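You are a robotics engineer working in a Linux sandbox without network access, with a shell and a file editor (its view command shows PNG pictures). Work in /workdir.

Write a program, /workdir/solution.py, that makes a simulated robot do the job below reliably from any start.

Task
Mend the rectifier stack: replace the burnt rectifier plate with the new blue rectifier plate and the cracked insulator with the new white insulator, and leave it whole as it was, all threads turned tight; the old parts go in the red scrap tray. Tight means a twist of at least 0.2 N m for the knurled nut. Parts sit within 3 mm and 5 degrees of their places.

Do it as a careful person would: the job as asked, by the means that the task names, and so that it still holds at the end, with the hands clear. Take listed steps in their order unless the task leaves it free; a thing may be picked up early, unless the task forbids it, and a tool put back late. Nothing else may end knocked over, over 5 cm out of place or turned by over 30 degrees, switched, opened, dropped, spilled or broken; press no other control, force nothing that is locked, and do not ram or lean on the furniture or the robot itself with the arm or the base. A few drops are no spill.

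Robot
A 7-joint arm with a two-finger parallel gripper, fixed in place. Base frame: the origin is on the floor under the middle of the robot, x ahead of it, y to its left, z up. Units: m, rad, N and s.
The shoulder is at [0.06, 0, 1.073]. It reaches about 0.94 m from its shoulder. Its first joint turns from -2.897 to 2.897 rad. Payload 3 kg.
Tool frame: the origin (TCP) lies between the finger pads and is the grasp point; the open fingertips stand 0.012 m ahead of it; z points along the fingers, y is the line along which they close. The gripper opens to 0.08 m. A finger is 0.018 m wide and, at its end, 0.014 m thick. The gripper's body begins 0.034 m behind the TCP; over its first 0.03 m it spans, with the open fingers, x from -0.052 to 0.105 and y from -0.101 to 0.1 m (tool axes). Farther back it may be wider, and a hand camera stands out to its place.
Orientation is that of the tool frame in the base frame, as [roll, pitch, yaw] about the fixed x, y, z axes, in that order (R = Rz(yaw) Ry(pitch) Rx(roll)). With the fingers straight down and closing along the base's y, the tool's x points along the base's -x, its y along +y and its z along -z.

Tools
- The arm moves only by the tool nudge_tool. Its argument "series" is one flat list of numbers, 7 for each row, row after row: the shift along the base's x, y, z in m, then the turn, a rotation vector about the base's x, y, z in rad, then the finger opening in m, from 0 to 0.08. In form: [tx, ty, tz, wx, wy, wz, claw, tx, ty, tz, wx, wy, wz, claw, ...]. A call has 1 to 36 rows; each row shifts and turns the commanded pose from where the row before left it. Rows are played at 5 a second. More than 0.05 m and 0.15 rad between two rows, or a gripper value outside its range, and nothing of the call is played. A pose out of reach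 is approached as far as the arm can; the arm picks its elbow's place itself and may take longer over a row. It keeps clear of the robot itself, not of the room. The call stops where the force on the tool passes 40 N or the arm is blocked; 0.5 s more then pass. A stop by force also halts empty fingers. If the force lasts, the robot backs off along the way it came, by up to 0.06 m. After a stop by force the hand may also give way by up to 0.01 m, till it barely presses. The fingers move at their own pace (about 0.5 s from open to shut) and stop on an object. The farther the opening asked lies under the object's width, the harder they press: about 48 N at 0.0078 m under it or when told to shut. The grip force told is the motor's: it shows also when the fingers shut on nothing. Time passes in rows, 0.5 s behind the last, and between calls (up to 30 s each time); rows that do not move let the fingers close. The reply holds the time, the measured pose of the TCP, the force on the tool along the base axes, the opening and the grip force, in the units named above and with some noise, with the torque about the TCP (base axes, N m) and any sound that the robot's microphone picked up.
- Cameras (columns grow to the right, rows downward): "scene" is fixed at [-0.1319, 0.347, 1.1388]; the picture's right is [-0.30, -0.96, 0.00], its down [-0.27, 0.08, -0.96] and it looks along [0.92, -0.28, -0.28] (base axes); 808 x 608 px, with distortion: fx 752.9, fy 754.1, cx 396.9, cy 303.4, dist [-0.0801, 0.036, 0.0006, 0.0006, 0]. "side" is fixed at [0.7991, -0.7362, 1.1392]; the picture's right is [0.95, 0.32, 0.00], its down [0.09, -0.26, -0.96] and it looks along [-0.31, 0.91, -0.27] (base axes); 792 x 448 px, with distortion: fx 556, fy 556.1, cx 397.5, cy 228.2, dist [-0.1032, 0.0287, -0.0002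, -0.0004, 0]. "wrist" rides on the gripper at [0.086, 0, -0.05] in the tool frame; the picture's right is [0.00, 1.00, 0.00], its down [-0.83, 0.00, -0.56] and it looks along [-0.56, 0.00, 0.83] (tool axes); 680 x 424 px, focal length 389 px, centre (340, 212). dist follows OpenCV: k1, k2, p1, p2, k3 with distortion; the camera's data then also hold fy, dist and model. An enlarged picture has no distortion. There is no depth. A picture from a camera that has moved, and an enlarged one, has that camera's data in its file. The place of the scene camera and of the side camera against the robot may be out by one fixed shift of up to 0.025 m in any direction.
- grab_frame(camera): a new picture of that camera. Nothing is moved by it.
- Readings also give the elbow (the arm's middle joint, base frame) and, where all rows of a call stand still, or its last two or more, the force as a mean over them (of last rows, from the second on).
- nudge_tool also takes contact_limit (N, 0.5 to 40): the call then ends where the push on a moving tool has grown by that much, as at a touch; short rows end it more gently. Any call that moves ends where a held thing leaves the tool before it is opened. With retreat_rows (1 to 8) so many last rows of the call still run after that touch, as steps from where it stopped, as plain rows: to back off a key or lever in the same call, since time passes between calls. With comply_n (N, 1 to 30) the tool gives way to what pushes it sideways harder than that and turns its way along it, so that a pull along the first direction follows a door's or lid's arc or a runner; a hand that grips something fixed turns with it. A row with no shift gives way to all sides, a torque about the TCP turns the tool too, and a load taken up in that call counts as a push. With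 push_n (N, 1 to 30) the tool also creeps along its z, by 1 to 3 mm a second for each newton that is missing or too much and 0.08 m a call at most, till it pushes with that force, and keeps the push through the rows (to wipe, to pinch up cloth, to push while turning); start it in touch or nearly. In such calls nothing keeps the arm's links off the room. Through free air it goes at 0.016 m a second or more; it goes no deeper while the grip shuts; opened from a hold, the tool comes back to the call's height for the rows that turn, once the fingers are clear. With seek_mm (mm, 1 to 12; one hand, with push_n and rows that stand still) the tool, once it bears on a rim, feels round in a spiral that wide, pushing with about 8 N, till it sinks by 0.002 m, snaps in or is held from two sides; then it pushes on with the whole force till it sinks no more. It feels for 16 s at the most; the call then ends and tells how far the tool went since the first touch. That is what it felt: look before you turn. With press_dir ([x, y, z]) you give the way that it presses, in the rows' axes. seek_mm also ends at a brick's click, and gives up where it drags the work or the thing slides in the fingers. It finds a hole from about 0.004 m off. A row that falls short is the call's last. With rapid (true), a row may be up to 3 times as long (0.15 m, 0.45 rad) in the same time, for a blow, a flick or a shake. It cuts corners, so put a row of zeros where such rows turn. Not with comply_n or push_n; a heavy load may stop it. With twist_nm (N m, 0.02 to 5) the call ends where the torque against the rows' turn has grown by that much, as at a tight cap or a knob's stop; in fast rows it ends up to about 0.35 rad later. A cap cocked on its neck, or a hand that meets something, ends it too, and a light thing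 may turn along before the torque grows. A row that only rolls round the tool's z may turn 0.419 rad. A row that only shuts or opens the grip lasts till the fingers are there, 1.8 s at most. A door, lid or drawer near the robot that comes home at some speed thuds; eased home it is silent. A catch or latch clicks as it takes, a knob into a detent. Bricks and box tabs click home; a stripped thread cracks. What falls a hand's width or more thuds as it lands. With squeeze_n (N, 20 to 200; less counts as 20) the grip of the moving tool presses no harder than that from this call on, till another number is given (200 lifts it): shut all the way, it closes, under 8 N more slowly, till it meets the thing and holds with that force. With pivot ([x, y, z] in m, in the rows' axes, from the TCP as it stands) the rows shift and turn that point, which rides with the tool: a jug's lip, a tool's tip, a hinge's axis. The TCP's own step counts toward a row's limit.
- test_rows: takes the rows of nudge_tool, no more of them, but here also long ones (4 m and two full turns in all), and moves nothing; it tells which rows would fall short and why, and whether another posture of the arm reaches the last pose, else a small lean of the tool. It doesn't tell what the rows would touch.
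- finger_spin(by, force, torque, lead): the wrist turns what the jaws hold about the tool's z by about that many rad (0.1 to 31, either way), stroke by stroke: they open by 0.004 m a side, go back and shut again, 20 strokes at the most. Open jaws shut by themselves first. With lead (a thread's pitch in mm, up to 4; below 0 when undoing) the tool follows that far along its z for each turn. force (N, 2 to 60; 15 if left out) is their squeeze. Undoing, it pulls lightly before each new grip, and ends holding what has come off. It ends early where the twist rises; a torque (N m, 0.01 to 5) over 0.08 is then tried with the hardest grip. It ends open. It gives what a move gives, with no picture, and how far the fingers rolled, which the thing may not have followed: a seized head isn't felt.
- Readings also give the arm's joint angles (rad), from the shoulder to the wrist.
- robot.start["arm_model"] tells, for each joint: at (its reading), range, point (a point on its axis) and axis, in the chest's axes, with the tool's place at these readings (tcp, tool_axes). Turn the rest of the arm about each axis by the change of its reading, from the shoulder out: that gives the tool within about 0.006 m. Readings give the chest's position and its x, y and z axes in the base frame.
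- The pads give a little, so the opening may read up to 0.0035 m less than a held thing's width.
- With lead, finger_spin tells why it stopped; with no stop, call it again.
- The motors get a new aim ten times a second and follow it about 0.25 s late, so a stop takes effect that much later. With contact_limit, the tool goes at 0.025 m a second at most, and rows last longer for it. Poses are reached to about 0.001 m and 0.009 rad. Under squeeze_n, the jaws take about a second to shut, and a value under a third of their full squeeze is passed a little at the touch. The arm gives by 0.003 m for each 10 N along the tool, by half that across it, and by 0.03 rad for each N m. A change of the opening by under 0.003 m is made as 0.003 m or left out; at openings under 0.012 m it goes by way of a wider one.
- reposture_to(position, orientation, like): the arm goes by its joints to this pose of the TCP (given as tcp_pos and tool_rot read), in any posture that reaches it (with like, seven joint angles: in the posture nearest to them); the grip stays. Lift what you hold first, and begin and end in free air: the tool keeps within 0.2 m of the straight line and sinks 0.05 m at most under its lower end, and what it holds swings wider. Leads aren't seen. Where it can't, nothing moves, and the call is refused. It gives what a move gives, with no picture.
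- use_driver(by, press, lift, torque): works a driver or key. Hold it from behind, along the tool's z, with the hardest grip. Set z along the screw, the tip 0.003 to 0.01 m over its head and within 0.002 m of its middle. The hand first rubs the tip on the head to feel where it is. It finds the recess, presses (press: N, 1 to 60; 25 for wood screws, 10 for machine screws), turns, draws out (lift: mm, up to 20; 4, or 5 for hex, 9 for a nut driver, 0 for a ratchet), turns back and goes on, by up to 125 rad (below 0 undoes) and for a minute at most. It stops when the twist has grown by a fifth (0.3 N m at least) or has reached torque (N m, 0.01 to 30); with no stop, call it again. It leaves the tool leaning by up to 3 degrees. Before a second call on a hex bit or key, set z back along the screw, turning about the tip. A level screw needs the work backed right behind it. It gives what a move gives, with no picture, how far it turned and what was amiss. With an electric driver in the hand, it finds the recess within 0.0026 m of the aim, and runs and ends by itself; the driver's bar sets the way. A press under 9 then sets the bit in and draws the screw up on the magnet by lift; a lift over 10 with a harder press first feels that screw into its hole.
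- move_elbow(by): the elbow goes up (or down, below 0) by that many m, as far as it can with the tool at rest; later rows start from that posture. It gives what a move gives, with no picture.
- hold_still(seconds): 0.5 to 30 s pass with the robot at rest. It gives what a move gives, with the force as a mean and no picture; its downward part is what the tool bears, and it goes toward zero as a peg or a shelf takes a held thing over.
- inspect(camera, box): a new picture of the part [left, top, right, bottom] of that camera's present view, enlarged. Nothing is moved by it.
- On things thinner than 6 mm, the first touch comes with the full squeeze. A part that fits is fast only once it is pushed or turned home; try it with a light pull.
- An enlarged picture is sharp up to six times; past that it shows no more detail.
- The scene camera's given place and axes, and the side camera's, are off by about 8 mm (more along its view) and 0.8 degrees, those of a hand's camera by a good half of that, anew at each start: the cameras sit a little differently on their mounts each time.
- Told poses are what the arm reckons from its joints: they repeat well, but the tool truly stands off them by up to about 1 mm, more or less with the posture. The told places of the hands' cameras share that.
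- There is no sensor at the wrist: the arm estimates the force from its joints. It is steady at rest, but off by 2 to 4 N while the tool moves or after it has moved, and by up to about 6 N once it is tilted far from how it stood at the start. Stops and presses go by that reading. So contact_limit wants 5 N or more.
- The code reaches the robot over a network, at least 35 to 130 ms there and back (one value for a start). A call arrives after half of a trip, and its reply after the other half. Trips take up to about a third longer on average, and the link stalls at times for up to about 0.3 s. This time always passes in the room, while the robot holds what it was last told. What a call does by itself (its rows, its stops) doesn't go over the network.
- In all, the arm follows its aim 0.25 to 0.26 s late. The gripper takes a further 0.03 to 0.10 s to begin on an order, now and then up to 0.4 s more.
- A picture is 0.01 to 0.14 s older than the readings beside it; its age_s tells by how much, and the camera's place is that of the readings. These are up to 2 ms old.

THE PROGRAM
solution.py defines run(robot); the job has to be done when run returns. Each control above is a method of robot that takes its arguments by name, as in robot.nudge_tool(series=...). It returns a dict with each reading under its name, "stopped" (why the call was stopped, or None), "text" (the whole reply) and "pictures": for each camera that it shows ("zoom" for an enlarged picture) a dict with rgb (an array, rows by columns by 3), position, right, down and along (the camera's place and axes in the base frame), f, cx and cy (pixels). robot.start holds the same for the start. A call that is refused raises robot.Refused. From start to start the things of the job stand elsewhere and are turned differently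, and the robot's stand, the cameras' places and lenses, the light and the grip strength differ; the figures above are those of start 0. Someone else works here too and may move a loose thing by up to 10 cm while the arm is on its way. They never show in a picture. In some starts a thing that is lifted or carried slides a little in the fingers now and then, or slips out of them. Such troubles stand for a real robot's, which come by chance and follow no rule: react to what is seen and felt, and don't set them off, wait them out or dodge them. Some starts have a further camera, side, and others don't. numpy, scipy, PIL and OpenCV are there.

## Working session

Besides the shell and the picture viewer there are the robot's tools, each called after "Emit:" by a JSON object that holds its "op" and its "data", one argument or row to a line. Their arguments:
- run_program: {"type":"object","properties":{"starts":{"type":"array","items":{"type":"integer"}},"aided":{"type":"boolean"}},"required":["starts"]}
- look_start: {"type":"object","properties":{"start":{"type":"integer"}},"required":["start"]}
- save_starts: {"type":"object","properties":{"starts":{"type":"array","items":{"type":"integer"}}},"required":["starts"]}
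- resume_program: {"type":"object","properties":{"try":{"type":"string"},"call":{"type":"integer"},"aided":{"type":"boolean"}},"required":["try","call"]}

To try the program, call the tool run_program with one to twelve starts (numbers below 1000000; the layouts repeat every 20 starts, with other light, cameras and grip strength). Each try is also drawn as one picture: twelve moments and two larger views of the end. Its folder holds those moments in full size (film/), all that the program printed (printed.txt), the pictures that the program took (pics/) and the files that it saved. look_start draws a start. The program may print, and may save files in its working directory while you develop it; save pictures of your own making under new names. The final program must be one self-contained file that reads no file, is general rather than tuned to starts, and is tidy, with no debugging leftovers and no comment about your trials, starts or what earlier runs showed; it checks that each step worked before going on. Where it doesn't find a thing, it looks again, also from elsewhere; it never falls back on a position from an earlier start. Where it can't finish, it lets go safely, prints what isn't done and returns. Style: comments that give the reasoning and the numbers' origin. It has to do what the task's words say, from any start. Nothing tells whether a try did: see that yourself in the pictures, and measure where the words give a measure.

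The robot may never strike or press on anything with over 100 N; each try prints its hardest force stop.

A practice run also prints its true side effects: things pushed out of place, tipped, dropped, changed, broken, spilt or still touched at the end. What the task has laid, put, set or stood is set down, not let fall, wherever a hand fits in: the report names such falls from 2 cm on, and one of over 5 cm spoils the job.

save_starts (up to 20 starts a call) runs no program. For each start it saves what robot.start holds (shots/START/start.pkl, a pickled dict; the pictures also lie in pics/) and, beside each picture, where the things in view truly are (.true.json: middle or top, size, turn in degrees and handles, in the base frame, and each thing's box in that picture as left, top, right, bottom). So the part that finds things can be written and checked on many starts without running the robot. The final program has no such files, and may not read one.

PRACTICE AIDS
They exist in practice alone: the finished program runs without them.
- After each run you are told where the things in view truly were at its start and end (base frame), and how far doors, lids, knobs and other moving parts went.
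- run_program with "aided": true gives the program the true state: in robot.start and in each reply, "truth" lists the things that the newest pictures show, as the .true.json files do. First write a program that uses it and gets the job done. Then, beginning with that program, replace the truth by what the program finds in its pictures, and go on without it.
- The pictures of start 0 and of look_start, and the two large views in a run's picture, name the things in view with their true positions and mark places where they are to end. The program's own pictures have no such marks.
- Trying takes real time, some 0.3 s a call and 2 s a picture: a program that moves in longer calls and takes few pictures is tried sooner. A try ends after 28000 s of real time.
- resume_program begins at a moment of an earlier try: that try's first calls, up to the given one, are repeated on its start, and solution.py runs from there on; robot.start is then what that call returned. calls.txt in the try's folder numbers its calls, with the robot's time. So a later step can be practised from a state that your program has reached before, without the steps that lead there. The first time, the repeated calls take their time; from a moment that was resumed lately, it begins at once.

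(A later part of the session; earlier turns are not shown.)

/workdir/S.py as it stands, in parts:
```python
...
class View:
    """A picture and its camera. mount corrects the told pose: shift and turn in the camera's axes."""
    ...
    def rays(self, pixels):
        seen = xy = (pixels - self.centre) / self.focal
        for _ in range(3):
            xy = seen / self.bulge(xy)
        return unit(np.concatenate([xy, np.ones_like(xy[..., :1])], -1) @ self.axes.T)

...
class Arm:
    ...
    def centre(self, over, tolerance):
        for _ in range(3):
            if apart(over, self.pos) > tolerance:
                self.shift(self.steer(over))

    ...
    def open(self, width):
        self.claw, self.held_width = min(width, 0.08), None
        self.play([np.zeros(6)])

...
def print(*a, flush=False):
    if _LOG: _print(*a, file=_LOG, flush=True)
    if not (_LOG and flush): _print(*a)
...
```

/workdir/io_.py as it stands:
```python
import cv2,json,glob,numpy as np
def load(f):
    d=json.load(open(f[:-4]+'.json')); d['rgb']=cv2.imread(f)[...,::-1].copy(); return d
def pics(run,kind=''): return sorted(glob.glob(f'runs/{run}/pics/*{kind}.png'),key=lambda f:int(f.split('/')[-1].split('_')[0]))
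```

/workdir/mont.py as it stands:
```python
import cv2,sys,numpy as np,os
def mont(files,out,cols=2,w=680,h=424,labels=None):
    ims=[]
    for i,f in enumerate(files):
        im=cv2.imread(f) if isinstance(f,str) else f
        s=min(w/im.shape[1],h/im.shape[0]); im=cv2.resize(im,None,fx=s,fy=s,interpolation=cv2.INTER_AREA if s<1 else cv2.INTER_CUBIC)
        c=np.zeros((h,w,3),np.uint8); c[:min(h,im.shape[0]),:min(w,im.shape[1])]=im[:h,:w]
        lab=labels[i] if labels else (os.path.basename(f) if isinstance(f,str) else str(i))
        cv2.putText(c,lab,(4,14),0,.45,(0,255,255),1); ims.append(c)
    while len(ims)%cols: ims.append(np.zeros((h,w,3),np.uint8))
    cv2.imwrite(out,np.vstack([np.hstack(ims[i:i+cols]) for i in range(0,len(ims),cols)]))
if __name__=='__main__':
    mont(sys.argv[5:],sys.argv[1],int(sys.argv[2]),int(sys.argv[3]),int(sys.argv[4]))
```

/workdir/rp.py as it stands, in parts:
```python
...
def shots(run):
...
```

Emit:
{"op": "run_program", "data": {
  "starts": [100,101,102,103,104,106,107,108,109,113,118,119],
  "aided": true
}}

```text
start 100: the program ran to its end; ended at 317 s after 66 calls; force stops 0; side effects: none; picture: runs/014_start100/film.png
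truly, at the start (base frame, m): black terminal lug middle [0.701, 0.114, 0.772], turned -135.0 degrees; blue rectifier plate middle [0.711, 0.124, 0.78], turned -45.0 degrees; copper spacer middle [0.711, 0.124, 0.789], turned -45.0 degrees; blue rectifier plate middle [0.711, 0.124, 0.797], turned -45.0 degrees; copper spacer middle [0.711, 0.124, 0.806], turned -45.0 degrees; blue rectifier plate middle [0.603, -0.027, 0.744], turned -74.0 degrees; copper spacer middle [0.711, 0.124, 0.823], turned -45.0 degrees; blue rectifier plate middle [0.711, 0.124, 0.831], turned -45.0 degrees; red terminal lug middle [0.701, 0.114, 0.84], turned -135.0 degrees; white insulator middle [0.519, 0.229, 0.744], turned -104.0 degrees; knurled nut middle [0.711, 0.124, 0.859], turned -45.0 degrees; burnt rectifier plate middle [0.711, 0.124, 0.814], turned -45.0 degrees; cracked insulator middle [0.711, 0.124, 0.848], turned -45.0 degrees; scrap top [0.799, 0.007, 0.744], turned -45.0 degrees; grey power unit middle [0.682, 0.152, 0.802], turned -45.0 degrees
truly, at the end (base frame, m): black terminal lug middle [0.701, 0.114, 0.772], turned -135.0 degrees; blue rectifier plate middle [0.71, 0.123, 0.78], turned -45.0 degrees; copper spacer middle [0.71, 0.123, 0.789], turned -45.0 degrees; blue rectifier plate middle [0.71, 0.123, 0.797], turned -45.0 degrees; copper spacer middle [0.71, 0.123, 0.805], turned -45.0 degrees; blue rectifier plate middle [0.603, -0.027, 0.744], turned -74.0 degrees; copper spacer middle [0.71, 0.123, 0.822], turned -45.0 degrees; blue rectifier plate middle [0.71, 0.123, 0.831], turned -45.0 degrees; red terminal lug middle [0.701, 0.114, 0.839], turned -135.0 degrees; white insulator middle [0.519, 0.229, 0.744], turned -104.0 degrees; knurled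 nut middle [0.843, -0.04, 0.752], turned -112.0 degrees; burnt rectifier plate middle [0.71, 0.123, 0.814], turned -45.0 degrees; cracked insulator middle [0.71, 0.123, 0.847], turned -45.0 degrees; scrap top [0.799, 0.007, 0.744], turned -45.0 degrees; red scrap tray middle [0.799, 0.007, 0.754], turned -45.0 degrees; plywood trim tray middle [0.997, -0.205, 0.758], turned -45.0 degrees
Stopped: there is no free place for the knurled nut.
Not done: park the knurled nut.
Not done: scrap the cracked insulator.
Not done: park the red terminal lug.
Not done: park the upper blue plate.
Not done: park the copper spacer.
Not done: scrap the burnt plate.
Not done: stack the new blue plate.
Not done: stack the copper spacer.
Not done: stack the upper blue plate.
Not done: stack the red terminal lug.
Not done: stack the white insulator.
Not done: stack the knurled nut.

start 101: the program ran to its end; ended at 815 s after 335 calls; force stops 0; side effects: none; picture: runs/014_start101/film.png
truly, at the start (base frame, m): black terminal lug middle [0.465, 0.626, 0.772], turned -90.0 degrees; blue rectifier plate middle [0.465, 0.64, 0.78], turned 0.0 degrees; copper spacer middle [0.465, 0.64, 0.789], turned 0.0 degrees; blue rectifier plate middle [0.465, 0.64, 0.797], turned 0.0 degrees; copper spacer middle [0.465, 0.64, 0.806], turned 0.0 degrees; blue rectifier plate middle [0.362, 0.446, 0.744], turned -49.0 degrees; copper spacer middle [0.465, 0.64, 0.823], turned 0.0 degrees; blue rectifier plate middle [0.465, 0.64, 0.831], turned 0.0 degrees; red terminal lug middle [0.465, 0.626, 0.84], turned -90.0 degrees; white insulator middle [0.331, 0.542, 0.744], turned -106.0 degrees; knurled nut middle [0.465, 0.64, 0.859], turned 0.0 degrees; burnt rectifier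 plate middle [0.465, 0.64, 0.814], turned 0.0 degrees; cracked insulator middle [0.465, 0.64, 0.848], turned 0.0 degrees; scrap top [0.61, 0.62, 0.744], turned 0.0 degrees; grey power unit middle [0.425, 0.64, 0.802], turned 0.0 degrees
truly, at the end (base frame, m): black terminal lug middle [0.465, 0.625, 0.772], turned -90.0 degrees; blue rectifier plate middle [0.465, 0.639, 0.78], turned 0.0 degrees; copper spacer middle [0.465, 0.639, 0.789], turned 0.0 degrees; blue rectifier plate middle [0.465, 0.639, 0.797], turned 0.0 degrees; copper spacer middle [0.465, 0.639, 0.806], turned 0.0 degrees; blue rectifier plate middle [0.466, 0.639, 0.814], turned -48.0 degrees; copper spacer middle [0.466, 0.639, 0.823], turned 0.0 degrees; blue rectifier plate middle [0.466, 0.639, 0.831], turned 0.0 degrees; red terminal lug middle [0.466, 0.626, 0.84], turned -88.0 degrees; white insulator middle [0.465, 0.639, 0.848], turned -113.0 degrees; knurled nut middle [0.466, 0.639, 0.859], turned 158.0 degrees; burnt rectifier plate middle [0.621, 0.641, 0.748], turned 60.0 degrees; cracked insulator middle [0.61, 0.573, 0.748], turned -1.0 degrees; scrap top [0.617, 0.623, 0.744], turned 0.0 degrees; grey power unit middle [0.426, 0.639, 0.802], turned 0.0 degrees; red scrap tray middle [0.617, 0.623, 0.754], turned 0.0 degrees
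Trying the white insulator again: it is no longer where it was.
The stack is mended and both old parts lie in the scrap tray.

start 102: the program ran to its end; ended at 320 s after 66 calls; force stops 0; side effects: none; picture: runs/014_start102/film.png
truly, at the start (base frame, m): black terminal lug middle [0.666, 0.15, 0.772], turned -135.0 degrees; blue rectifier plate middle [0.675, 0.159, 0.78], turned -45.0 degrees; copper spacer middle [0.675, 0.159, 0.789], turned -45.0 degrees; blue rectifier plate middle [0.675, 0.159, 0.797], turned -45.0 degrees; copper spacer middle [0.675, 0.159, 0.806], turned -45.0 degrees; blue rectifier plate middle [0.539, 0.079, 0.744], turned -100.0 degrees; copper spacer middle [0.675, 0.159, 0.823], turned -45.0 degrees; blue rectifier plate middle [0.675, 0.159, 0.831], turned -45.0 degrees; red terminal lug middle [0.666, 0.15, 0.84], turned -135.0 degrees; white insulator middle [0.472, 0.225, 0.744], turned 177.0 degrees; knurled nut middle [0.675, 0.159, 0.859], turned -45.0 degrees; burnt rectifier plate middle [0.675, 0.159, 0.814], turned -45.0 degrees; cracked insulator middle [0.675, 0.159, 0.848], turned -45.0 degrees; scrap top [0.764, 0.043, 0.744], turned -45.0 degrees; grey power unit middle [0.647, 0.188, 0.802], turned -45.0 degrees
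truly, at the end (base frame, m): black terminal lug middle [0.666, 0.15, 0.772], turned -135.0 degrees; blue rectifier plate middle [0.675, 0.159, 0.78], turned -45.0 degrees; copper spacer middle [0.675, 0.159, 0.789], turned -45.0 degrees; blue rectifier plate middle [0.675, 0.159, 0.797], turned -45.0 degrees; copper spacer middle [0.675, 0.159, 0.805], turned -45.0 degrees; blue rectifier plate middle [0.539, 0.079, 0.744], turned -100.0 degrees; copper spacer middle [0.675, 0.159, 0.822], turned -45.0 degrees; blue rectifier plate middle [0.675, 0.159, 0.831], turned -45.0 degrees; red terminal lug middle [0.666, 0.15, 0.839], turned -135.0 degrees; white insulator middle [0.472, 0.225, 0.744], turned 177.0 degrees; knurled nut middle [0.804, -0.015, 0.747], turned 6.0 degrees; burnt rectifier plate middle [0.675, 0.159, 0.814], turned -45.0 degrees; cracked insulator middle [0.675, 0.159, 0.847], turned -45.0 degrees; scrap top [0.763, 0.044, 0.744], turned -46.0 degrees; red scrap tray middle [0.763, 0.044, 0.754], turned -46.0 degrees; round red badge middle [0.735, -0.205, 0.747], turned 55.0 degrees
Stopped: there is no free place for the knurled nut.
Not done: park the knurled nut.
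Not done: scrap the cracked insulator.
Not done: park the red terminal lug.
Not done: park the upper blue plate.
Not done: park the copper spacer.
Not done: scrap the burnt plate.
Not done: stack the new blue plate.
Not done: stack the copper spacer.
Not done: stack the upper blue plate.
Not done: stack the red terminal lug.
Not done: stack the white insulator.
Not done: stack the knurled nut.

start 103: the program ran to its end; ended at 771 s after 336 calls; force stops 1, the hardest at 40 N; side effects: none; picture: runs/014_start103/film.png
truly, at the start (base frame, m): black terminal lug middle [0.63, 0.185, 0.772], turned -135.0 degrees; blue rectifier plate middle [0.64, 0.195, 0.78], turned -45.0 degrees; copper spacer middle [0.64, 0.195, 0.789], turned -45.0 degrees; blue rectifier plate middle [0.64, 0.195, 0.797], turned -45.0 degrees; copper spacer middle [0.64, 0.195, 0.806], turned -45.0 degrees; blue rectifier plate middle [0.448, 0.106, 0.744], turned -81.0 degrees; copper spacer middle [0.64, 0.195, 0.823], turned -45.0 degrees; blue rectifier plate middle [0.64, 0.195, 0.831], turned -45.0 degrees; red terminal lug middle [0.63, 0.185, 0.84], turned -135.0 degrees; white insulator middle [0.584, 0.071, 0.744], turned 14.0 degrees; knurled nut middle [0.64, 0.195, 0.859], turned -45.0 degrees; burnt rectifier plate middle [0.64, 0.195, 0.814], turned -45.0 degrees; cracked insulator middle [0.64, 0.195, 0.848], turned -45.0 degrees; scrap top [0.728, 0.078, 0.744], turned -45.0 degrees; grey power unit middle [0.612, 0.223, 0.802], turned -45.0 degrees; leaflet middle [0.749, 0.339, 0.873], turned -45.0 degrees
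truly, at the end (base frame, m): black terminal lug middle [0.63, 0.184, 0.772], turned -135.0 degrees; blue rectifier plate middle [0.64, 0.193, 0.78], turned -45.0 degrees; copper spacer middle [0.64, 0.193, 0.789], turned -45.0 degrees; blue rectifier plate middle [0.64, 0.193, 0.797], turned -45.0 degrees; copper spacer middle [0.64, 0.193, 0.806], turned -44.0 degrees; blue rectifier plate middle [0.64, 0.193, 0.814], turned -79.0 degrees; copper spacer middle [0.64, 0.193, 0.823], turned -85.0 degrees; blue rectifier plate middle [0.641, 0.193, 0.831], turned -46.0 degrees; red terminal lug middle [0.631, 0.184, 0.84], turned -136.0 degrees; white insulator middle [0.64, 0.193, 0.848], turned 12.0 degrees; knurled nut middle [0.64, 0.193, 0.859], turned 30.0 degrees; burnt rectifier plate middle [0.729, 0.061, 0.748], turned 15.0 degrees; cracked insulator middle [0.767, 0.113, 0.748], turned -46.0 degrees; scrap top [0.732, 0.077, 0.744], turned -46.0 degrees; grey power unit middle [0.612, 0.221, 0.802], turned -45.0 degrees; red scrap tray middle [0.732, 0.077, 0.754], turned -46.0 degrees
Trying the knurled nut again: it slipped out of the fingers.
The stack is mended and both old parts lie in the scrap tray.

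start 104: the program ran to its end; ended at 810 s after 325 calls; force stops 0; side effects: none; picture: runs/014_start104/film.png
truly, at the start (base frame, m): black terminal lug middle [0.701, 0.256, 0.772], turned -135.0 degrees; blue rectifier plate middle [0.711, 0.265, 0.78], turned -45.0 degrees; copper spacer middle [0.711, 0.265, 0.789], turned -45.0 degrees; blue rectifier plate middle [0.711, 0.265, 0.797], turned -45.0 degrees; copper spacer middle [0.711, 0.265, 0.806], turned -45.0 degrees; blue rectifier plate middle [0.5, 0.203, 0.744], turned 68.0 degrees; copper spacer middle [0.711, 0.265, 0.823], turned -45.0 degrees; blue rectifier plate middle [0.711, 0.265, 0.831], turned -45.0 degrees; red terminal lug middle [0.701, 0.256, 0.84], turned -135.0 degrees; white insulator middle [0.563, 0.338, 0.744], turned 89.0 degrees; knurled nut middle [0.711, 0.265, 0.859], turned -45.0 degrees; burnt rectifier plate middle [0.711, 0.265, 0.814], turned -45.0 degrees; cracked insulator middle [0.711, 0.265, 0.848], turned -45.0 degrees; scrap top [0.799, 0.148, 0.744], turned -45.0 degrees
truly, at the end (base frame, m): black terminal lug middle [0.7, 0.254, 0.772], turned -136.0 degrees; blue rectifier plate middle [0.71, 0.264, 0.78], turned -46.0 degrees; copper spacer middle [0.71, 0.264, 0.789], turned -46.0 degrees; blue rectifier plate middle [0.71, 0.264, 0.797], turned -46.0 degrees; copper spacer middle [0.71, 0.264, 0.806], turned -46.0 degrees; blue rectifier plate middle [0.71, 0.264, 0.814], turned 68.0 degrees; copper spacer middle [0.71, 0.264, 0.823], turned -46.0 degrees; blue rectifier plate middle [0.71, 0.263, 0.831], turned -46.0 degrees; red terminal lug middle [0.7, 0.254, 0.84], turned -135.0 degrees; white insulator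 middle [0.71, 0.264, 0.848], turned 150.0 degrees; knurled nut middle [0.71, 0.264, 0.859], turned 138.0 degrees; burnt rectifier plate middle [0.821, 0.156, 0.748], turned 30.0 degrees; cracked insulator middle [0.765, 0.113, 0.748], turned -45.0 degrees; scrap top [0.801, 0.149, 0.744], turned -45.0 degrees; grey power unit middle [0.682, 0.292, 0.802], turned -46.0 degrees; red scrap tray middle [0.801, 0.149, 0.754], turned -45.0 degrees
The stack is mended and both old parts lie in the scrap tray.

start 106: the program ran to its end; ended at 856 s after 389 calls; force stops 0; side effects: none; picture: runs/014_start106/film.png
truly, at the start (base frame, m): black terminal lug middle [0.807, 0.22, 0.772], turned -135.0 degrees; blue rectifier plate middle [0.817, 0.23, 0.78], turned -45.0 degrees; copper spacer middle [0.817, 0.23, 0.789], turned -45.0 degrees; blue rectifier plate middle [0.817, 0.23, 0.797], turned -45.0 degrees; copper spacer middle [0.817, 0.23, 0.806], turned -45.0 degrees; blue rectifier plate middle [0.721, 0.155, 0.744], turned -50.0 degrees; copper spacer middle [0.817, 0.23, 0.823], turned -45.0 degrees; blue rectifier plate middle [0.817, 0.23, 0.831], turned -45.0 degrees; red terminal lug middle [0.807, 0.22, 0.84], turned -135.0 degrees; white insulator middle [0.598, 0.175, 0.744], turned -68.0 degrees; knurled nut middle [0.817, 0.23, 0.859], turned -45.0 degrees; burnt rectifier plate middle [0.817, 0.23, 0.814], turned -45.0 degrees; cracked insulator middle [0.817, 0.23, 0.848], turned -45.0 degrees; scrap top [0.905, 0.113, 0.744], turned -45.0 degrees
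truly, at the end (base frame, m): black terminal lug middle [0.803, 0.215, 0.772], turned -138.0 degrees; blue rectifier plate middle [0.813, 0.225, 0.78], turned -48.0 degrees; copper spacer middle [0.813, 0.225, 0.789], turned -48.0 degrees; blue rectifier plate middle [0.813, 0.225, 0.797], turned -48.0 degrees; copper spacer middle [0.814, 0.225, 0.806], turned -48.0 degrees; blue rectifier plate middle [0.814, 0.224, 0.814], turned -54.0 degrees; copper spacer middle [0.814, 0.224, 0.823], turned -48.0 degrees; blue rectifier plate middle [0.814, 0.224, 0.831], turned -48.0 degrees; red terminal lug middle [0.804, 0.215, 0.84], turned -136.0 degrees; white insulator middle [0.814, 0.224, 0.848], turned -70.0 degrees; knurled nut middle [0.814, 0.224, 0.859], turned 133.0 degrees; burnt rectifier plate middle [0.912, 0.108, 0.748], turned 6.0 degrees; cracked insulator middle [0.871, 0.08, 0.748], turned -45.0 degrees; scrap top [0.906, 0.113, 0.744], turned -45.0 degrees; grey power unit middle [0.787, 0.254, 0.802], turned -48.0 degrees; red scrap tray middle [0.906, 0.113, 0.754], turned -45.0 degrees
Trying the red terminal lug again: it does not sit in its place.
Trying the red terminal lug again: it has shifted in the fingers.
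The stack is mended and both old parts lie in the scrap tray.

start 107: the program ran to its end; ended at 828 s after 373 calls; force stops 0; side effects: none; picture: runs/014_start107/film.png
truly, at the start (base frame, m): black terminal lug middle [0.701, 0.114, 0.772], turned -135.0 degrees; blue rectifier plate middle [0.711, 0.124, 0.78], turned -45.0 degrees; copper spacer middle [0.711, 0.124, 0.789], turned -45.0 degrees; blue rectifier plate middle [0.711, 0.124, 0.797], turned -45.0 degrees; copper spacer middle [0.711, 0.124, 0.806], turned -45.0 degrees; blue rectifier plate middle [0.611, 0.29, 0.744], turned -26.0 degrees; copper spacer middle [0.711, 0.124, 0.823], turned -45.0 degrees; blue rectifier plate middle [0.711, 0.124, 0.831], turned -45.0 degrees; red terminal lug middle [0.701, 0.114, 0.84], turned -135.0 degrees; white insulator middle [0.583, 0.217, 0.744], turned 16.0 degrees; knurled nut middle [0.711, 0.124, 0.859], turned -45.0 degrees; burnt rectifier plate middle [0.711, 0.124, 0.814], turned -45.0 degrees; cracked insulator middle [0.711, 0.124, 0.848], turned -45.0 degrees; scrap top [0.603, 0.063, 0.744], turned -138.0 degrees; red scrap tray middle [0.603, 0.063, 0.754], turned -138.0 degrees
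truly, at the end (base frame, m): black terminal lug middle [0.701, 0.114, 0.772], turned -135.0 degrees; blue rectifier plate middle [0.711, 0.123, 0.78], turned -45.0 degrees; copper spacer middle [0.711, 0.123, 0.789], turned -45.0 degrees; blue rectifier plate middle [0.711, 0.123, 0.797], turned -45.0 degrees; copper spacer middle [0.71, 0.124, 0.806], turned -45.0 degrees; blue rectifier plate middle [0.711, 0.123, 0.814], turned -88.0 degrees; copper spacer middle [0.711, 0.123, 0.823], turned -45.0 degrees; blue rectifier plate middle [0.711, 0.123, 0.831], turned -44.0 degrees; red terminal lug middle [0.702, 0.114, 0.84], turned -134.0 degrees; white insulator middle [0.711, 0.123, 0.848], turned 15.0 degrees; knurled nut middle [0.711, 0.123, 0.859], turned 103.0 degrees; burnt rectifier plate middle [0.588, 0.081, 0.748], turned -75.0 degrees; cracked insulator middle [0.629, 0.034, 0.748], turned 180.0 degrees; scrap top [0.602, 0.063, 0.744], turned -138.0 degrees; red scrap tray middle [0.602, 0.063, 0.754], turned -138.0 degrees; grey power unit middle [0.682, 0.152, 0.802], turned -45.0 degrees
Trying the new blue plate again: it is no longer where it was.
The stack is mended and both old parts lie in the scrap tray.

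start 108: the program ran to its end; ended at 321 s after 66 calls; force stops 0; side effects: none; picture: runs/014_start108/film.png
truly, at the start (base frame, m): black terminal lug middle [0.701, 0.114, 0.772], turned -135.0 degrees; blue rectifier plate middle [0.711, 0.124, 0.78], turned -45.0 degrees; copper spacer middle [0.711, 0.124, 0.789], turned -45.0 degrees; blue rectifier plate middle [0.711, 0.124, 0.797], turned -45.0 degrees; copper spacer middle [0.711, 0.124, 0.806], turned -45.0 degrees; blue rectifier plate middle [0.506, 0.035, 0.744], turned 116.0 degrees; copper spacer middle [0.711, 0.124, 0.823], turned -45.0 degrees; blue rectifier plate middle [0.711, 0.124, 0.831], turned -45.0 degrees; red terminal lug middle [0.701, 0.114, 0.84], turned -135.0 degrees; white insulator middle [0.556, 0.25, 0.744], turned -20.0 degrees; knurled nut middle [0.711, 0.124, 0.859], turned -45.0 degrees; burnt rectifier plate middle [0.711, 0.124, 0.814], turned -45.0 degrees; cracked insulator middle [0.711, 0.124, 0.848], turned -45.0 degrees; scrap top [0.799, 0.007, 0.744], turned -45.0 degrees
truly, at the end (base frame, m): black terminal lug middle [0.701, 0.114, 0.772], turned -135.0 degrees; blue rectifier plate middle [0.71, 0.123, 0.78], turned -45.0 degrees; copper spacer middle [0.71, 0.123, 0.789], turned -45.0 degrees; blue rectifier plate middle [0.71, 0.123, 0.797], turned -45.0 degrees; copper spacer middle [0.71, 0.123, 0.805], turned -45.0 degrees; blue rectifier plate middle [0.506, 0.035, 0.744], turned 116.0 degrees; copper spacer middle [0.71, 0.123, 0.822], turned -45.0 degrees; blue rectifier plate middle [0.71, 0.123, 0.831], turned -45.0 degrees; red terminal lug middle [0.701, 0.114, 0.839], turned -135.0 degrees; white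 insulator middle [0.556, 0.25, 0.744], turned -20.0 degrees; knurled nut middle [0.83, -0.059, 0.752], turned 36.0 degrees; burnt rectifier plate middle [0.71, 0.123, 0.814], turned -45.0 degrees; cracked insulator middle [0.71, 0.123, 0.847], turned -45.0 degrees; scrap top [0.799, 0.007, 0.744], turned -45.0 degrees; red scrap tray middle [0.799, 0.007, 0.754], turned -45.0 degrees; round red badge middle [0.771, -0.24, 0.747], turned 55.0 degrees
Stopped: there is no free place for the knurled nut.
Not done: park the knurled nut.
Not done: scrap the cracked insulator.
Not done: park the red terminal lug.
Not done: park the upper blue plate.
Not done: park the copper spacer.
Not done: scrap the burnt plate.
Not done: stack the new blue plate.
Not done: stack the copper spacer.
Not done: stack the upper blue plate.
Not done: stack the red terminal lug.
Not done: stack the white insulator.
Not done: stack the knurled nut.

start 109: the program ran to its end; ended at 796 s after 535 calls; force stops 0; side effects: none; picture: runs/014_start109/film.png
truly, at the start (base frame, m): black terminal lug middle [0.736, 0.15, 0.772], turned -135.0 degrees; blue rectifier plate middle [0.746, 0.159, 0.78], turned -45.0 degrees; copper spacer middle [0.746, 0.159, 0.789], turned -45.0 degrees; blue rectifier plate middle [0.746, 0.159, 0.797], turned -45.0 degrees; copper spacer middle [0.746, 0.159, 0.806], turned -45.0 degrees; blue rectifier plate middle [0.674, 0.006, 0.744], turned -140.0 degrees; copper spacer middle [0.746, 0.159, 0.823], turned -45.0 degrees; blue rectifier plate middle [0.746, 0.159, 0.831], turned -45.0 degrees; red terminal lug middle [0.736, 0.15, 0.84], turned -135.0 degrees; white insulator middle [0.641, 0.291, 0.744], turned 20.0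 degrees; knurled nut middle [0.746, 0.159, 0.859], turned -45.0 degrees; burnt rectifier plate middle [0.746, 0.159, 0.814], turned -45.0 degrees; cracked insulator middle [0.746, 0.159, 0.848], turned -45.0 degrees; scrap top [0.834, 0.042, 0.744], turned -45.0 degrees; grey power unit middle [0.718, 0.187, 0.802], turned -45.0 degrees
truly, at the end (base frame, m): 
Trying the new blue plate again: it is no longer where it was.
Trying the knurled nut again: it has shifted in the fingers.
Trying the knurled nut again: it has shifted in the fingers.
Trying the knurled nut again: it has shifted in the fingers.
Trying the knurled nut again: it has shifted in the fingers.
Trying the knurled nut again: it has shifted in the fingers.
Trying the knurled nut again: it has shifted in the fingers.
Trying the knurled nut again: it slipped out of the fingers.
Trying the knurled nut again: it has shifted in the fingers.
Stopped: the knurled nut could not be put in its place.
Not done: stack the knurled nut.

start 113: the program ran to its end; ended at 314 s after 58 calls; force stops 0; side effects: none; picture: runs/014_start113/film.png
truly, at the start (base frame, m): black terminal lug middle [0.465, 0.626, 0.772], turned -90.0 degrees; blue rectifier plate middle [0.465, 0.64, 0.78], turned 0.0 degrees; copper spacer middle [0.465, 0.64, 0.789], turned 0.0 degrees; blue rectifier plate middle [0.465, 0.64, 0.797], turned 0.0 degrees; copper spacer middle [0.465, 0.64, 0.806], turned 0.0 degrees; blue rectifier plate middle [0.272, 0.652, 0.744], turned -82.0 degrees; copper spacer middle [0.465, 0.64, 0.823], turned 0.0 degrees; blue rectifier plate middle [0.465, 0.64, 0.831], turned 0.0 degrees; red terminal lug middle [0.465, 0.626, 0.84], turned -90.0 degrees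; white insulator middle [0.453, 0.547, 0.744], turned -37.0 degrees; knurled nut middle [0.465, 0.64, 0.859], turned 0.0 degrees; burnt rectifier plate middle [0.465, 0.64, 0.814], turned 0.0 degrees; cracked insulator middle [0.465, 0.64, 0.848], turned 0.0 degrees; scrap top [0.61, 0.62, 0.744], turned 0.0 degrees; grey power unit middle [0.425, 0.64, 0.802], turned 0.0 degrees
truly, at the end (base frame, m): black terminal lug middle [0.465, 0.626, 0.772], turned -90.0 degrees; blue rectifier plate middle [0.465, 0.639, 0.78], turned 0.0 degrees; copper spacer middle [0.465, 0.639, 0.789], turned 0.0 degrees; blue rectifier plate middle [0.465, 0.639, 0.797], turned 0.0 degrees; copper spacer middle [0.465, 0.639, 0.805], turned 0.0 degrees; blue rectifier plate middle [0.272, 0.652, 0.744], turned -82.0 degrees; copper spacer middle [0.465, 0.639, 0.822], turned 0.0 degrees; blue rectifier plate middle [0.465, 0.639, 0.831], turned 0.0 degrees; red terminal lug middle [0.465, 0.626, 0.839], turned -90.0 degrees; white insulator middle [0.453, 0.547, 0.744], turned -37.0 degrees; knurled nut middle [0.598, 0.532, 0.752], turned -180.0 degrees; burnt rectifier plate middle [0.465, 0.639, 0.814], turned 0.0 degrees; cracked insulator middle [0.465, 0.639, 0.847], turned 0.0 degrees; scrap top [0.611, 0.621, 0.744], turned 0.0 degrees; red scrap tray middle [0.611, 0.621, 0.754], turned 0.0 degrees; round red badge middle [0.765, 0.425, 0.747], turned 100.0 degrees
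Stopped: there is no free place for the knurled nut.
Not done: park the knurled nut.
Not done: scrap the cracked insulator.
Not done: park the red terminal lug.
Not done: park the upper blue plate.
Not done: park the copper spacer.
Not done: scrap the burnt plate.
Not done: stack the new blue plate.
Not done: stack the copper spacer.
Not done: stack the upper blue plate.
Not done: stack the red terminal lug.
Not done: stack the white insulator.
Not done: stack the knurled nut.

start 118: the program ran to its end; ended at 344 s after 63 calls; force stops 0; side effects: none; picture: runs/014_start118/film.png
truly, at the start (base frame, m): black terminal lug middle [0.736, 0.291, 0.772], turned -135.0 degrees; blue rectifier plate middle [0.746, 0.301, 0.78], turned -45.0 degrees; copper spacer middle [0.746, 0.301, 0.789], turned -45.0 degrees; blue rectifier plate middle [0.746, 0.301, 0.797], turned -45.0 degrees; copper spacer middle [0.746, 0.301, 0.806], turned -45.0 degrees; blue rectifier plate middle [0.604, 0.159, 0.744], turned 73.0 degrees; copper spacer middle [0.746, 0.301, 0.823], turned -45.0 degrees; blue rectifier plate middle [0.746, 0.301, 0.831], turned -45.0 degrees; red terminal lug middle [0.736, 0.291, 0.84], turned -135.0 degrees; white insulator middle [0.507, 0.352, 0.744], turned -21.0 degrees; knurled nut middle [0.746, 0.301, 0.859], turned -45.0 degrees; burnt rectifier plate middle [0.746, 0.301, 0.814], turned -45.0 degrees; cracked insulator middle [0.746, 0.301, 0.848], turned -45.0 degrees; scrap top [0.834, 0.184, 0.744], turned -45.0 degrees
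truly, at the end (base frame, m): black terminal lug middle [0.736, 0.29, 0.772], turned -135.0 degrees; blue rectifier plate middle [0.746, 0.3, 0.78], turned -45.0 degrees; copper spacer middle [0.746, 0.3, 0.789], turned -45.0 degrees; blue rectifier plate middle [0.746, 0.3, 0.797], turned -45.0 degrees; copper spacer middle [0.746, 0.3, 0.805], turned -45.0 degrees; blue rectifier plate middle [0.604, 0.159, 0.744], turned 73.0 degrees; copper spacer middle [0.746, 0.3, 0.822], turned -45.0 degrees; blue rectifier plate middle [0.746, 0.3, 0.831], turned -45.0 degrees; red terminal lug middle [0.736, 0.29, 0.839], turned -135.0 degrees; white insulator middle [0.507, 0.352, 0.744], turned -21.0 degrees; knurled nut middle [0.821, 0.117, 0.756], turned 175.0 degrees; burnt rectifier plate middle [0.746, 0.3, 0.814], turned -45.0 degrees; cracked insulator middle [0.746, 0.3, 0.847], turned -45.0 degrees; scrap top [0.835, 0.184, 0.744], turned -45.0 degrees; red scrap tray middle [0.835, 0.184, 0.754], turned -45.0 degrees; round red badge middle [0.806, -0.064, 0.747], turned 55.0 degrees
Stopped: there is no free place for the knurled nut.
Not done: park the knurled nut.
Not done: scrap the cracked insulator.
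Not done: park the red terminal lug.
Not done: park the upper blue plate.
Not done: park the copper spacer.
Not done: scrap the burnt plate.
Not done: stack the new blue plate.
Not done: stack the copper spacer.
Not done: stack the upper blue plate.
Not done: stack the red terminal lug.
Not done: stack the white insulator.
Not done: stack the knurled nut.

start 119: the program ran to its end; ended at 817 s after 348 calls; force stops 0; side effects: none; picture: runs/014_start119/film.png
truly, at the start (base frame, m): black terminal lug middle [0.772, 0.185, 0.772], turned -135.0 degrees; blue rectifier plate middle [0.781, 0.194, 0.78], turned -45.0 degrees; copper spacer middle [0.781, 0.194, 0.789], turned -45.0 degrees; blue rectifier plate middle [0.781, 0.194, 0.797], turned -45.0 degrees; copper spacer middle [0.781, 0.194, 0.806], turned -45.0 degrees; blue rectifier plate middle [0.516, 0.188, 0.744], turned -11.0 degrees; copper spacer middle [0.781, 0.194, 0.823], turned -45.0 degrees; blue rectifier plate middle [0.781, 0.194, 0.831], turned -45.0 degrees; red terminal lug middle [0.772, 0.185, 0.84], turned -135.0 degrees; white insulator middle [0.639, 0.134, 0.744], turned 122.0 degrees; knurled nut middle [0.781, 0.194, 0.859], turned -45.0 degrees; burnt rectifier plate middle [0.781, 0.194, 0.814], turned -45.0 degrees; cracked insulator middle [0.781, 0.194, 0.848], turned -45.0 degrees; scrap top [0.87, 0.078, 0.744], turned -45.0 degrees
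truly, at the end (base frame, m): black terminal lug middle [0.771, 0.183, 0.772], turned -136.0 degrees; blue rectifier plate middle [0.781, 0.193, 0.78], turned -46.0 degrees; copper spacer middle [0.781, 0.193, 0.789], turned -46.0 degrees; blue rectifier plate middle [0.781, 0.193, 0.797], turned -46.0 degrees; copper spacer middle [0.781, 0.193, 0.806], turned -46.0 degrees; blue rectifier plate middle [0.781, 0.192, 0.814], turned -11.0 degrees; copper spacer middle [0.781, 0.192, 0.823], turned -51.0 degrees; blue rectifier plate middle [0.78, 0.192, 0.831], turned -46.0 degrees; red terminal lug middle [0.771, 0.183, 0.84], turned -135.0 degrees; white insulator middle [0.78, 0.193, 0.848], turned 119.0 degrees; knurled nut middle [0.781, 0.192, 0.859], turned 136.0 degrees; burnt rectifier plate middle [0.896, 0.09, 0.748], turned 31.0 degrees; cracked insulator middle [0.839, 0.046, 0.748], turned -45.0 degrees; scrap top [0.872, 0.078, 0.744], turned -45.0 degrees; grey power unit middle [0.753, 0.221, 0.802], turned -46.0 degrees; red scrap tray middle [0.872, 0.078, 0.754], turned -45.0 degrees
Trying the knurled nut again: it has shifted in the fingers.
The stack is mended and both old parts lie in the scrap tray.
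```

```bash
cd /workdir; grep -n "finger\|by=" runs/014_start100/log.txt | cut -c1-230 | head; grep -c KEYS runs/014_start100/log.txt; grep -m1 KEYS runs/014_start100/log.txt; grep "# park\|in hand knu\|Trying\|confirm knu" runs/014_start109/log.txt | cut -c1-200 | head -40
```

```text
56:>31 t88/302 1r d(0.0 0.0 0.0) w0.00 by=-12.6 -> (710.5 123.8 869.4) r(0.009 0.000 0.787) F(-1 -1 -1.2) T-0.06 g38.0/0 fingers rolled: -12.566 | strokes: 5
57:>32 t151/569 1r d(0.0 0.0 0.0) w0.00 by=-12.6 -> (710.5 123.5 871.9) r(0.002 -0.002 0.798) F(-0 -1 -0.8) T-0.03 g38.0/0 fingers rolled: -12.566 | strokes: 5
58:>33 t212/823 1r d(0.0 0.0 0.0) w0.00 by=-12.6 -> (710.2 123.2 875.1) r(-0.011 0.007 0.807) F(0 0 -0.7) T-0.05 g38.0/0 fingers rolled: -12.566 | strokes: 5
59:>34 t229/892 1r d(0.0 0.0 0.0) w0.00 by=-12.6 -> (710.6 123.7 879.7) r(-0.007 0.005 0.810) F(-1 -0 -2.5) T-0.17 g24.0/44 fingers rolled: -3.142 | strokes: 2 | stopped: it has come off its thread and is still held
0
  # park knurled nut [-0.2404 0.0152 0.0000] 87
  # confirm knurled nut [0.5829 0.3376 0.7544] [-1.79 -1.56 0.00] 0.7599 [-0.0264 -0.5417]
  # park red terminal lug [-0.0288 -0.1130 0.0000] 255
  # park upper blue plate [-0.1065 -0.1056 0.0000] 281
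  # park copper spacer [-0.0220 -0.1908 0.0000] 370
Trying the new blue plate again: it is no longer where it was.
  # park new blue plate [0.0488 -0.1628 0.0000] 227
  # park white insulator [0.0135 -0.1556 0.0000] 404
  # confirm knurled nut [0.5831 0.3377 0.7544] [0.1675 0.0670 0.0000] 0.6639 [0.1690 -1.0096]
  # confirm knurled nut [0.5827 0.3370 0.7544] [-0.3489 -0.6402 0.0000] 0.6799 [0.1528 -0.9567]
  # in hand knurled nut [-0.6227 -0.4359 0.0000] 0.1333 [-0.55 -1.25 0.75] tilt -1.51 0.1451
Trying the knurled nut again: it has shifted in the fingers.
  # park knurled nut [0.0135 -0.1556 0.0000] 438
  # confirm knurled nut [0.6443 0.0392 0.7544] [-0.2822 0.4149 0.0000] 0.6526 [0.1594 -0.9588]
  # confirm knurled nut [0.6442 0.0390 0.7544] [-0.1577 -0.1762 0.0000] 0.6593 [0.1601 -0.9467]
  # confirm knurled nut [0.6441 0.0391 0.7544] [-0.0671 0.1274 0.0000] 0.6879 [0.1857 -1.1101]
  # in hand knurled nut [-0.66 -1.82 0.00] 0.1456 [-0.78 1.10 -1.67] tilt -0.1268 0.1531
Trying the knurled nut again: it has shifted in the fingers.
  # park knurled nut [0.0135 -0.1556 0.0000] 438
  # confirm knurled nut [0.6440 0.0397 0.7544] [-0.4575 0.5691 0.0000] 0.6634 [0.1611 -0.9528]
  # confirm knurled nut [0.6439 0.0397 0.7544] [-0.0667 0.0077 0.0000] 0.6459 [0.1639 -0.9685]
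  # confirm knurled nut [0.6433 0.0393 0.7544] [-0.6073 -0.3145 0.0000] 0.6913 [0.1857 -1.0909]
  # in hand knurled nut [-0.39 -1.45 0.00] 0.1253 [-0.43 1.36 -1.66] tilt 0.4331 0.1549
Trying the knurled nut again: it has shifted in the fingers.
  # park knurled nut [0.0135 -0.1556 0.0000] 442
  # confirm knurled nut [0.6449 0.0404 0.7544] [0.34 1.50 0.00] 0.6620 [0.1609 -0.9620]
  # confirm knurled nut [0.6450 0.0403 0.7544] [0.0436 -0.0263 0.0000] 0.6470 [0.1593 -0.9524]
  # confirm knurled nut [0.6446 0.0401 0.7544] [-0.4066 -0.2674 0.0000] 0.6865 [0.1865 -1.1135]
  # in hand knurled nut [-0.5069 0.5866 0.0000] 0.1411 [-0.5031 0.8276 -0.1209] tilt -0.1616 0.1436
Trying the knurled nut again: it has shifted in the fingers.
  # park knurled nut [0.0135 -0.1556 0.0000] 438
  # confirm knurled nut [0.6448 0.0398 0.7544] [0.1150 0.9600 0.0000] 0.6439 [0.1630 -0.9721]
  # confirm knurled nut [0.6446 0.0399 0.7544] [-0.1720 0.0542 0.0000] 0.6581 [0.1634 -0.9655]
  # confirm knurled nut [0.6446 0.0398 0.7544] [-0.0802 -0.0125 0.0000] 0.6868 [0.1882 -1.0991]
  # in hand knurled nut [-0.4403 -0.3760 0.0000] 0.1633 [-0.4619 -0.0997 -0.1207] tilt -0.3914 0.1676
Trying the knurled nut again: it has shifted in the fingers.
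  # park knurled nut [0.0135 -0.1556 0.0000] 442
  # confirm knurled nut [0.6442 0.0395 0.7544] [-0.5135 0.3286 0.0000] 0.6526 [0.1629 -0.9636]
  # confirm knurled nut [0.6441 0.0392 0.7544] [-0.1126 -0.3143 0.0000] 0.6471 [0.1618 -0.9689]
  # confirm knurled nut [0.6440 0.0389 0.7544] [-0.0909 -0.2641 0.0000] 0.6749 [0.1926 -1.1068]
```

```bash
cd /workdir && grep "in hand knu" runs/014_*/log.txt | grep -v start109 | cut -c1-160; cat > t16.py <<'EOF'
from rp import *
ims=[];lab=[]
for r in ('014_start109','014_start119','014_start101','014_start104'):
    S_=[s for s in shots(r) if 'in hand knu' in s.notes]
    for s in S_[:1]:
        ims.append(s.file); lab.append(r+' %d'%s.call)
mont(ims,'v/a.png',2,560,350,lab)
EOF
python t16.py
```

```text
runs/014_start101/log.txt:  # in hand knurled nut [0.6229 -0.3050 0.0000] 0.6927 [0.6629 0.2821 -0.3772] tilt -0.5325 0.7070
runs/014_start103/log.txt:  # in hand knurled nut [0.44 -1.77 0.00] 0.4551 [0.18 0.14 -1.20] tilt 0.2529 0.5191
runs/014_start104/log.txt:  # in hand knurled nut [-0.8365 0.4092 0.0000] 0.4385 [-0.8606 0.3130 0.1068] tilt -0.5373 0.4441
runs/014_start106/log.txt:  # in hand knurled nut [-0.35 -3.56 0.00] 0.4053 [-0.56 1.49 -3.04] tilt -0.6277 0.6038
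runs/014_start107/log.txt:  # in hand knurled nut [-0.6898 -0.6590 0.0000] 0.4023 [-0.5182 0.6744 -0.7211] tilt -0.6857 0.4144
runs/014_start119/log.txt:  # in hand knurled nut [-0.94 -5.09 0.00] 0.2894 [-0.52 1.34 -4.06] tilt -0.6193 0.6942
runs/014_start119/log.txt:  # in hand knurled nut [-0.3786 0.8363 0.0000] 0.6781 [-0.4461 0.8672 -0.0002] tilt -0.4504 0.6826
```

View /workdir/v/a.png

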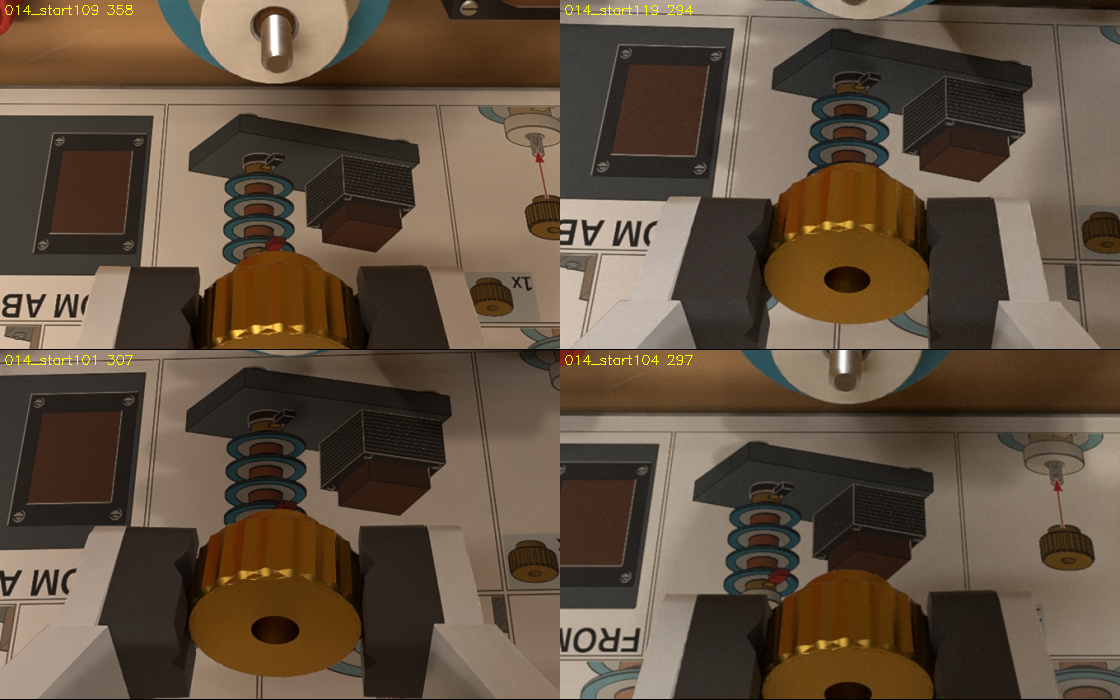

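```bash
cd /workdir && cat > t17.py <<'EOF'
from S import *
import pickle
np.set_printoptions(precision=1,suppress=True,linewidth=170)
rows=[]
for s in range(60):
    st=pickle.load(open(f'shots/{s}/start.pkl','rb')); v=View(st['pictures']['wrist']); R=Rotation.from_euler('xyz',st['tool_rot']); p=np.array(st['tcp_pos'])
    loc=R.inv().apply(v.place-p); al=R.inv().apply(v.axes[:,2])
    r=R.inv().apply(v.rays(np.array([v.centre[0],v.size[1]-1.]))); 
    z0=loc[2]+r[2]*(-loc[0]/r[0])
    rows.append((s,*loc*1e3,np.degrees(np.arctan2(-al[0],al[2])),v.focal[0],*v.size,z0*1e3))
rows=np.array(rows); print(rows[np.argsort(rows[:,-1])][[0,1,2,10,20,30,40,45,50,53,55,56,57,58,59]]); print(rows.min(0),rows.max(0))
EOF
python t17.py; python - <<'EOF'
import json
for r in (109,104,101,107): print({k:v for k,v in json.load(open(f'/workdir/runs/014_start{r}/pics/000_wrist.json')).items()})
EOF
```

```text
[[ 51.   85.4  -0.7 -50.9  34.2 388.9 680.  424.   -6.8]
 [ 16.   85.7   0.5 -50.9  34.2 388.9 680.  424.   -6.7]
 [ 13.   85.4   0.1 -50.6  34.2 388.9 680.  424.   -6.6]
 [ 29.   85.9  -0.8 -50.5  34.3 388.9 680.  424.   -6.4]
 [ 45.   85.7   0.1 -50.4  34.2 388.9 680.  424.   -6.3]
 [ 30.   86.1   0.6 -50.4  34.3 388.9 680.  424.   -6.2]
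 [ 53.   85.7   0.3 -50.2  34.2 388.9 680.  424.   -6.1]
 [ 23.   86.9   0.4 -50.6  34.3 388.9 680.  424.   -6. ]
 [ 50.   86.7  -0.3 -50.6  34.2 388.9 680.  424.   -5.9]
 [  6.   86.8   0.2 -50.4  34.3 388.9 680.  424.   -5.8]
 [  3.   86.8   0.3 -50.5  34.2 388.9 680.  424.   -5.7]
 [ 52.   87.1   0.3 -50.7  34.1 388.9 680.  424.   -5.7]
 [ 27.   86.9  -0.2 -50.3  34.2 388.9 680.  424.   -5.6]
 [ 57.   87.1   0.4 -50.1  34.2 388.9 680.  424.   -5.3]
 [ 20.   89.3   0.3 -48.8  34.2 388.9 680.  424.   -2.8]]
[  0.   85.4  -1.  -50.9  34.1 388.9 680.  424.   -6.8] [ 59.   89.3   1.1 -48.8  34.4 388.9 680.  424.   -2.8]
{'position': [0.3222, 0.1053, 1.0983], 'right': [-0.0009, 1.0, 0.0001], 'down': [0.8274, 0.0008, 0.5618], 'along': [0.5618, 0.0005, -0.8274], 'f': 388.9, 'cx': 340.0, 'cy': 212.0, 'age_s': 0.05}
{'position': [0.2948, -0.0199, 1.1737], 'right': [0.0001, 1.0, -0.0001], 'down': [0.8273, 0.0, 0.5618], 'along': [0.5618, -0.0001, -0.8273], 'f': 388.9, 'cx': 340.0, 'cy': 212.0, 'age_s': 0.022}
{'position': [0.2026, 0.4793, 1.1566], 'right': [0.0012, 1.0, 0.0015], 'down': [0.8262, -0.0018, 0.5634], 'along': [0.5634, 0.0006, -0.8262], 'f': 388.9, 'cx': 340.0, 'cy': 212.0, 'age_s': 0.032}
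{'position': [0.3465, -0.1316, 1.1054], 'right': [0.0004, 1.0, -0.0001], 'down': [0.8281, -0.0003, 0.5606], 'along': [0.5606, -0.0002, -0.8281], 'f': 388.9, 'cx': 340.0, 'cy': 212.0, 'age_s': 0.02}
```

```bash
cd /workdir && cat > t17.py <<'EOF'
from rp import *
import glob
for d in sorted(glob.glob('runs/01[034]_*')):
    r=d[5:]
    try: S_=shots(r)
    except Exception as e: continue
    s=[x for x in S_ if 'wrist' in x.file][0]; v=s.view; R=s.rot; p=s.pos
    loc=R.inv().apply(v.place-p); ray=R.inv().apply(v.rays(np.array([v.centre[0],v.size[1]-1.])))
    print(r,s.mount*1e3,'top visible at axis: z>%.1f'%((loc[2]+ray[2]*(-loc[0]/ray[0]))*1e3),'slope %.2f'%(ray[2]/ray[0]))
EOF
python t17.py
```

```text
010_start0 [ 2.68 -2.26  5.93  2.49  3.09 -6.28] top visible at axis: z>-0.8 slope -0.52
010_start1 [ 3.31  1.46  4.5   0.08  1.07 -6.39] top visible at axis: z>-4.8 slope -0.52
010_start13 [-2.59  3.98 -2.42  8.64 -0.53 -6.44] top visible at axis: z>-10.0 slope -0.53
010_start18 [ 4.09 -0.75  1.21  0.3  -5.35 -4.07] top visible at axis: z>-4.4 slope -0.52
010_start2 [ 0.33 -0.07 -9.47 -3.   -0.7  -3.53] top visible at axis: z>-10.6 slope -0.51
010_start3 [-2.22  4.82 -2.15 -0.46 -0.76 -4.97] top visible at axis: z>-11.6 slope -0.51
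010_start6 [ 0.4   2.2   1.13 -0.25  6.61  2.58] top visible at axis: z>-7.0 slope -0.51
010_start7 [-1.41  3.34  5.71  6.16  4.66  7.82] top visible at axis: z>-6.1 slope -0.52
013_start0 [ 1.06 -2.78  6.22  0.37  6.87 -8.22] top visible at axis: z>-0.3 slope -0.51
013_start18 [ 1.79 -2.45  3.82 -0.33  0.6   0.21] top visible at axis: z>-1.3 slope -0.52
013_start7 [-2.17  2.75  5.18  3.02  5.59 10.91] top visible at axis: z>-6.1 slope -0.52
014_start100 [ 3.78  3.1   7.03 -6.25 -4.69 10.88] top visible at axis: z>-5.6 slope -0.51
014_start101 [ 5.6   3.12 -1.24  7.02 -5.01  4.89] top visible at axis: z>-8.4 slope -0.52
014_start102 [ 3.18  0.31  1.74  1.99 -3.42  2.44] top visible at axis: z>-5.5 slope -0.52
014_start103 [-10.78  -3.88   1.53   2.03  -0.82  -8.98] top visible at axis: z>-1.5 slope -0.52
014_start104 [ 1.65 -2.9   6.54 -3.18  0.62 10.44] top visible at axis: z>0.4 slope -0.51
014_start106 [-1.35 -2.98 -1.53  2.1   2.56 -3.4 ] top visible at axis: z>-3.3 slope -0.52
014_start107 [ 0.42 -2.61  7.91 -3.05 -8.    0.83] top visible at axis: z>0.7 slope -0.51
014_start108 [ 3.72  2.74  7.93 -5.81 -0.43 -3.51] top visible at axis: z>-4.8 slope -0.51
014_start109 [-2.47 -4.08  9.5   5.09  1.31  0.28] top visible at axis: z>4.3 slope -0.52
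014_start113 [ 3.96  2.7  -1.04 -1.94 -0.43 -0.51] top visible at axis: z>-9.2 slope -0.51
014_start118 [ -0.87  -1.65   1.36  -9.06   0.72 -12.43] top visible at axis: z>-4.8 slope -0.50
014_start119 [ 6.35 -0.39  0.6  -6.11 -2.77 -7.46] top visible at axis: z>-5.8 slope -0.51
```

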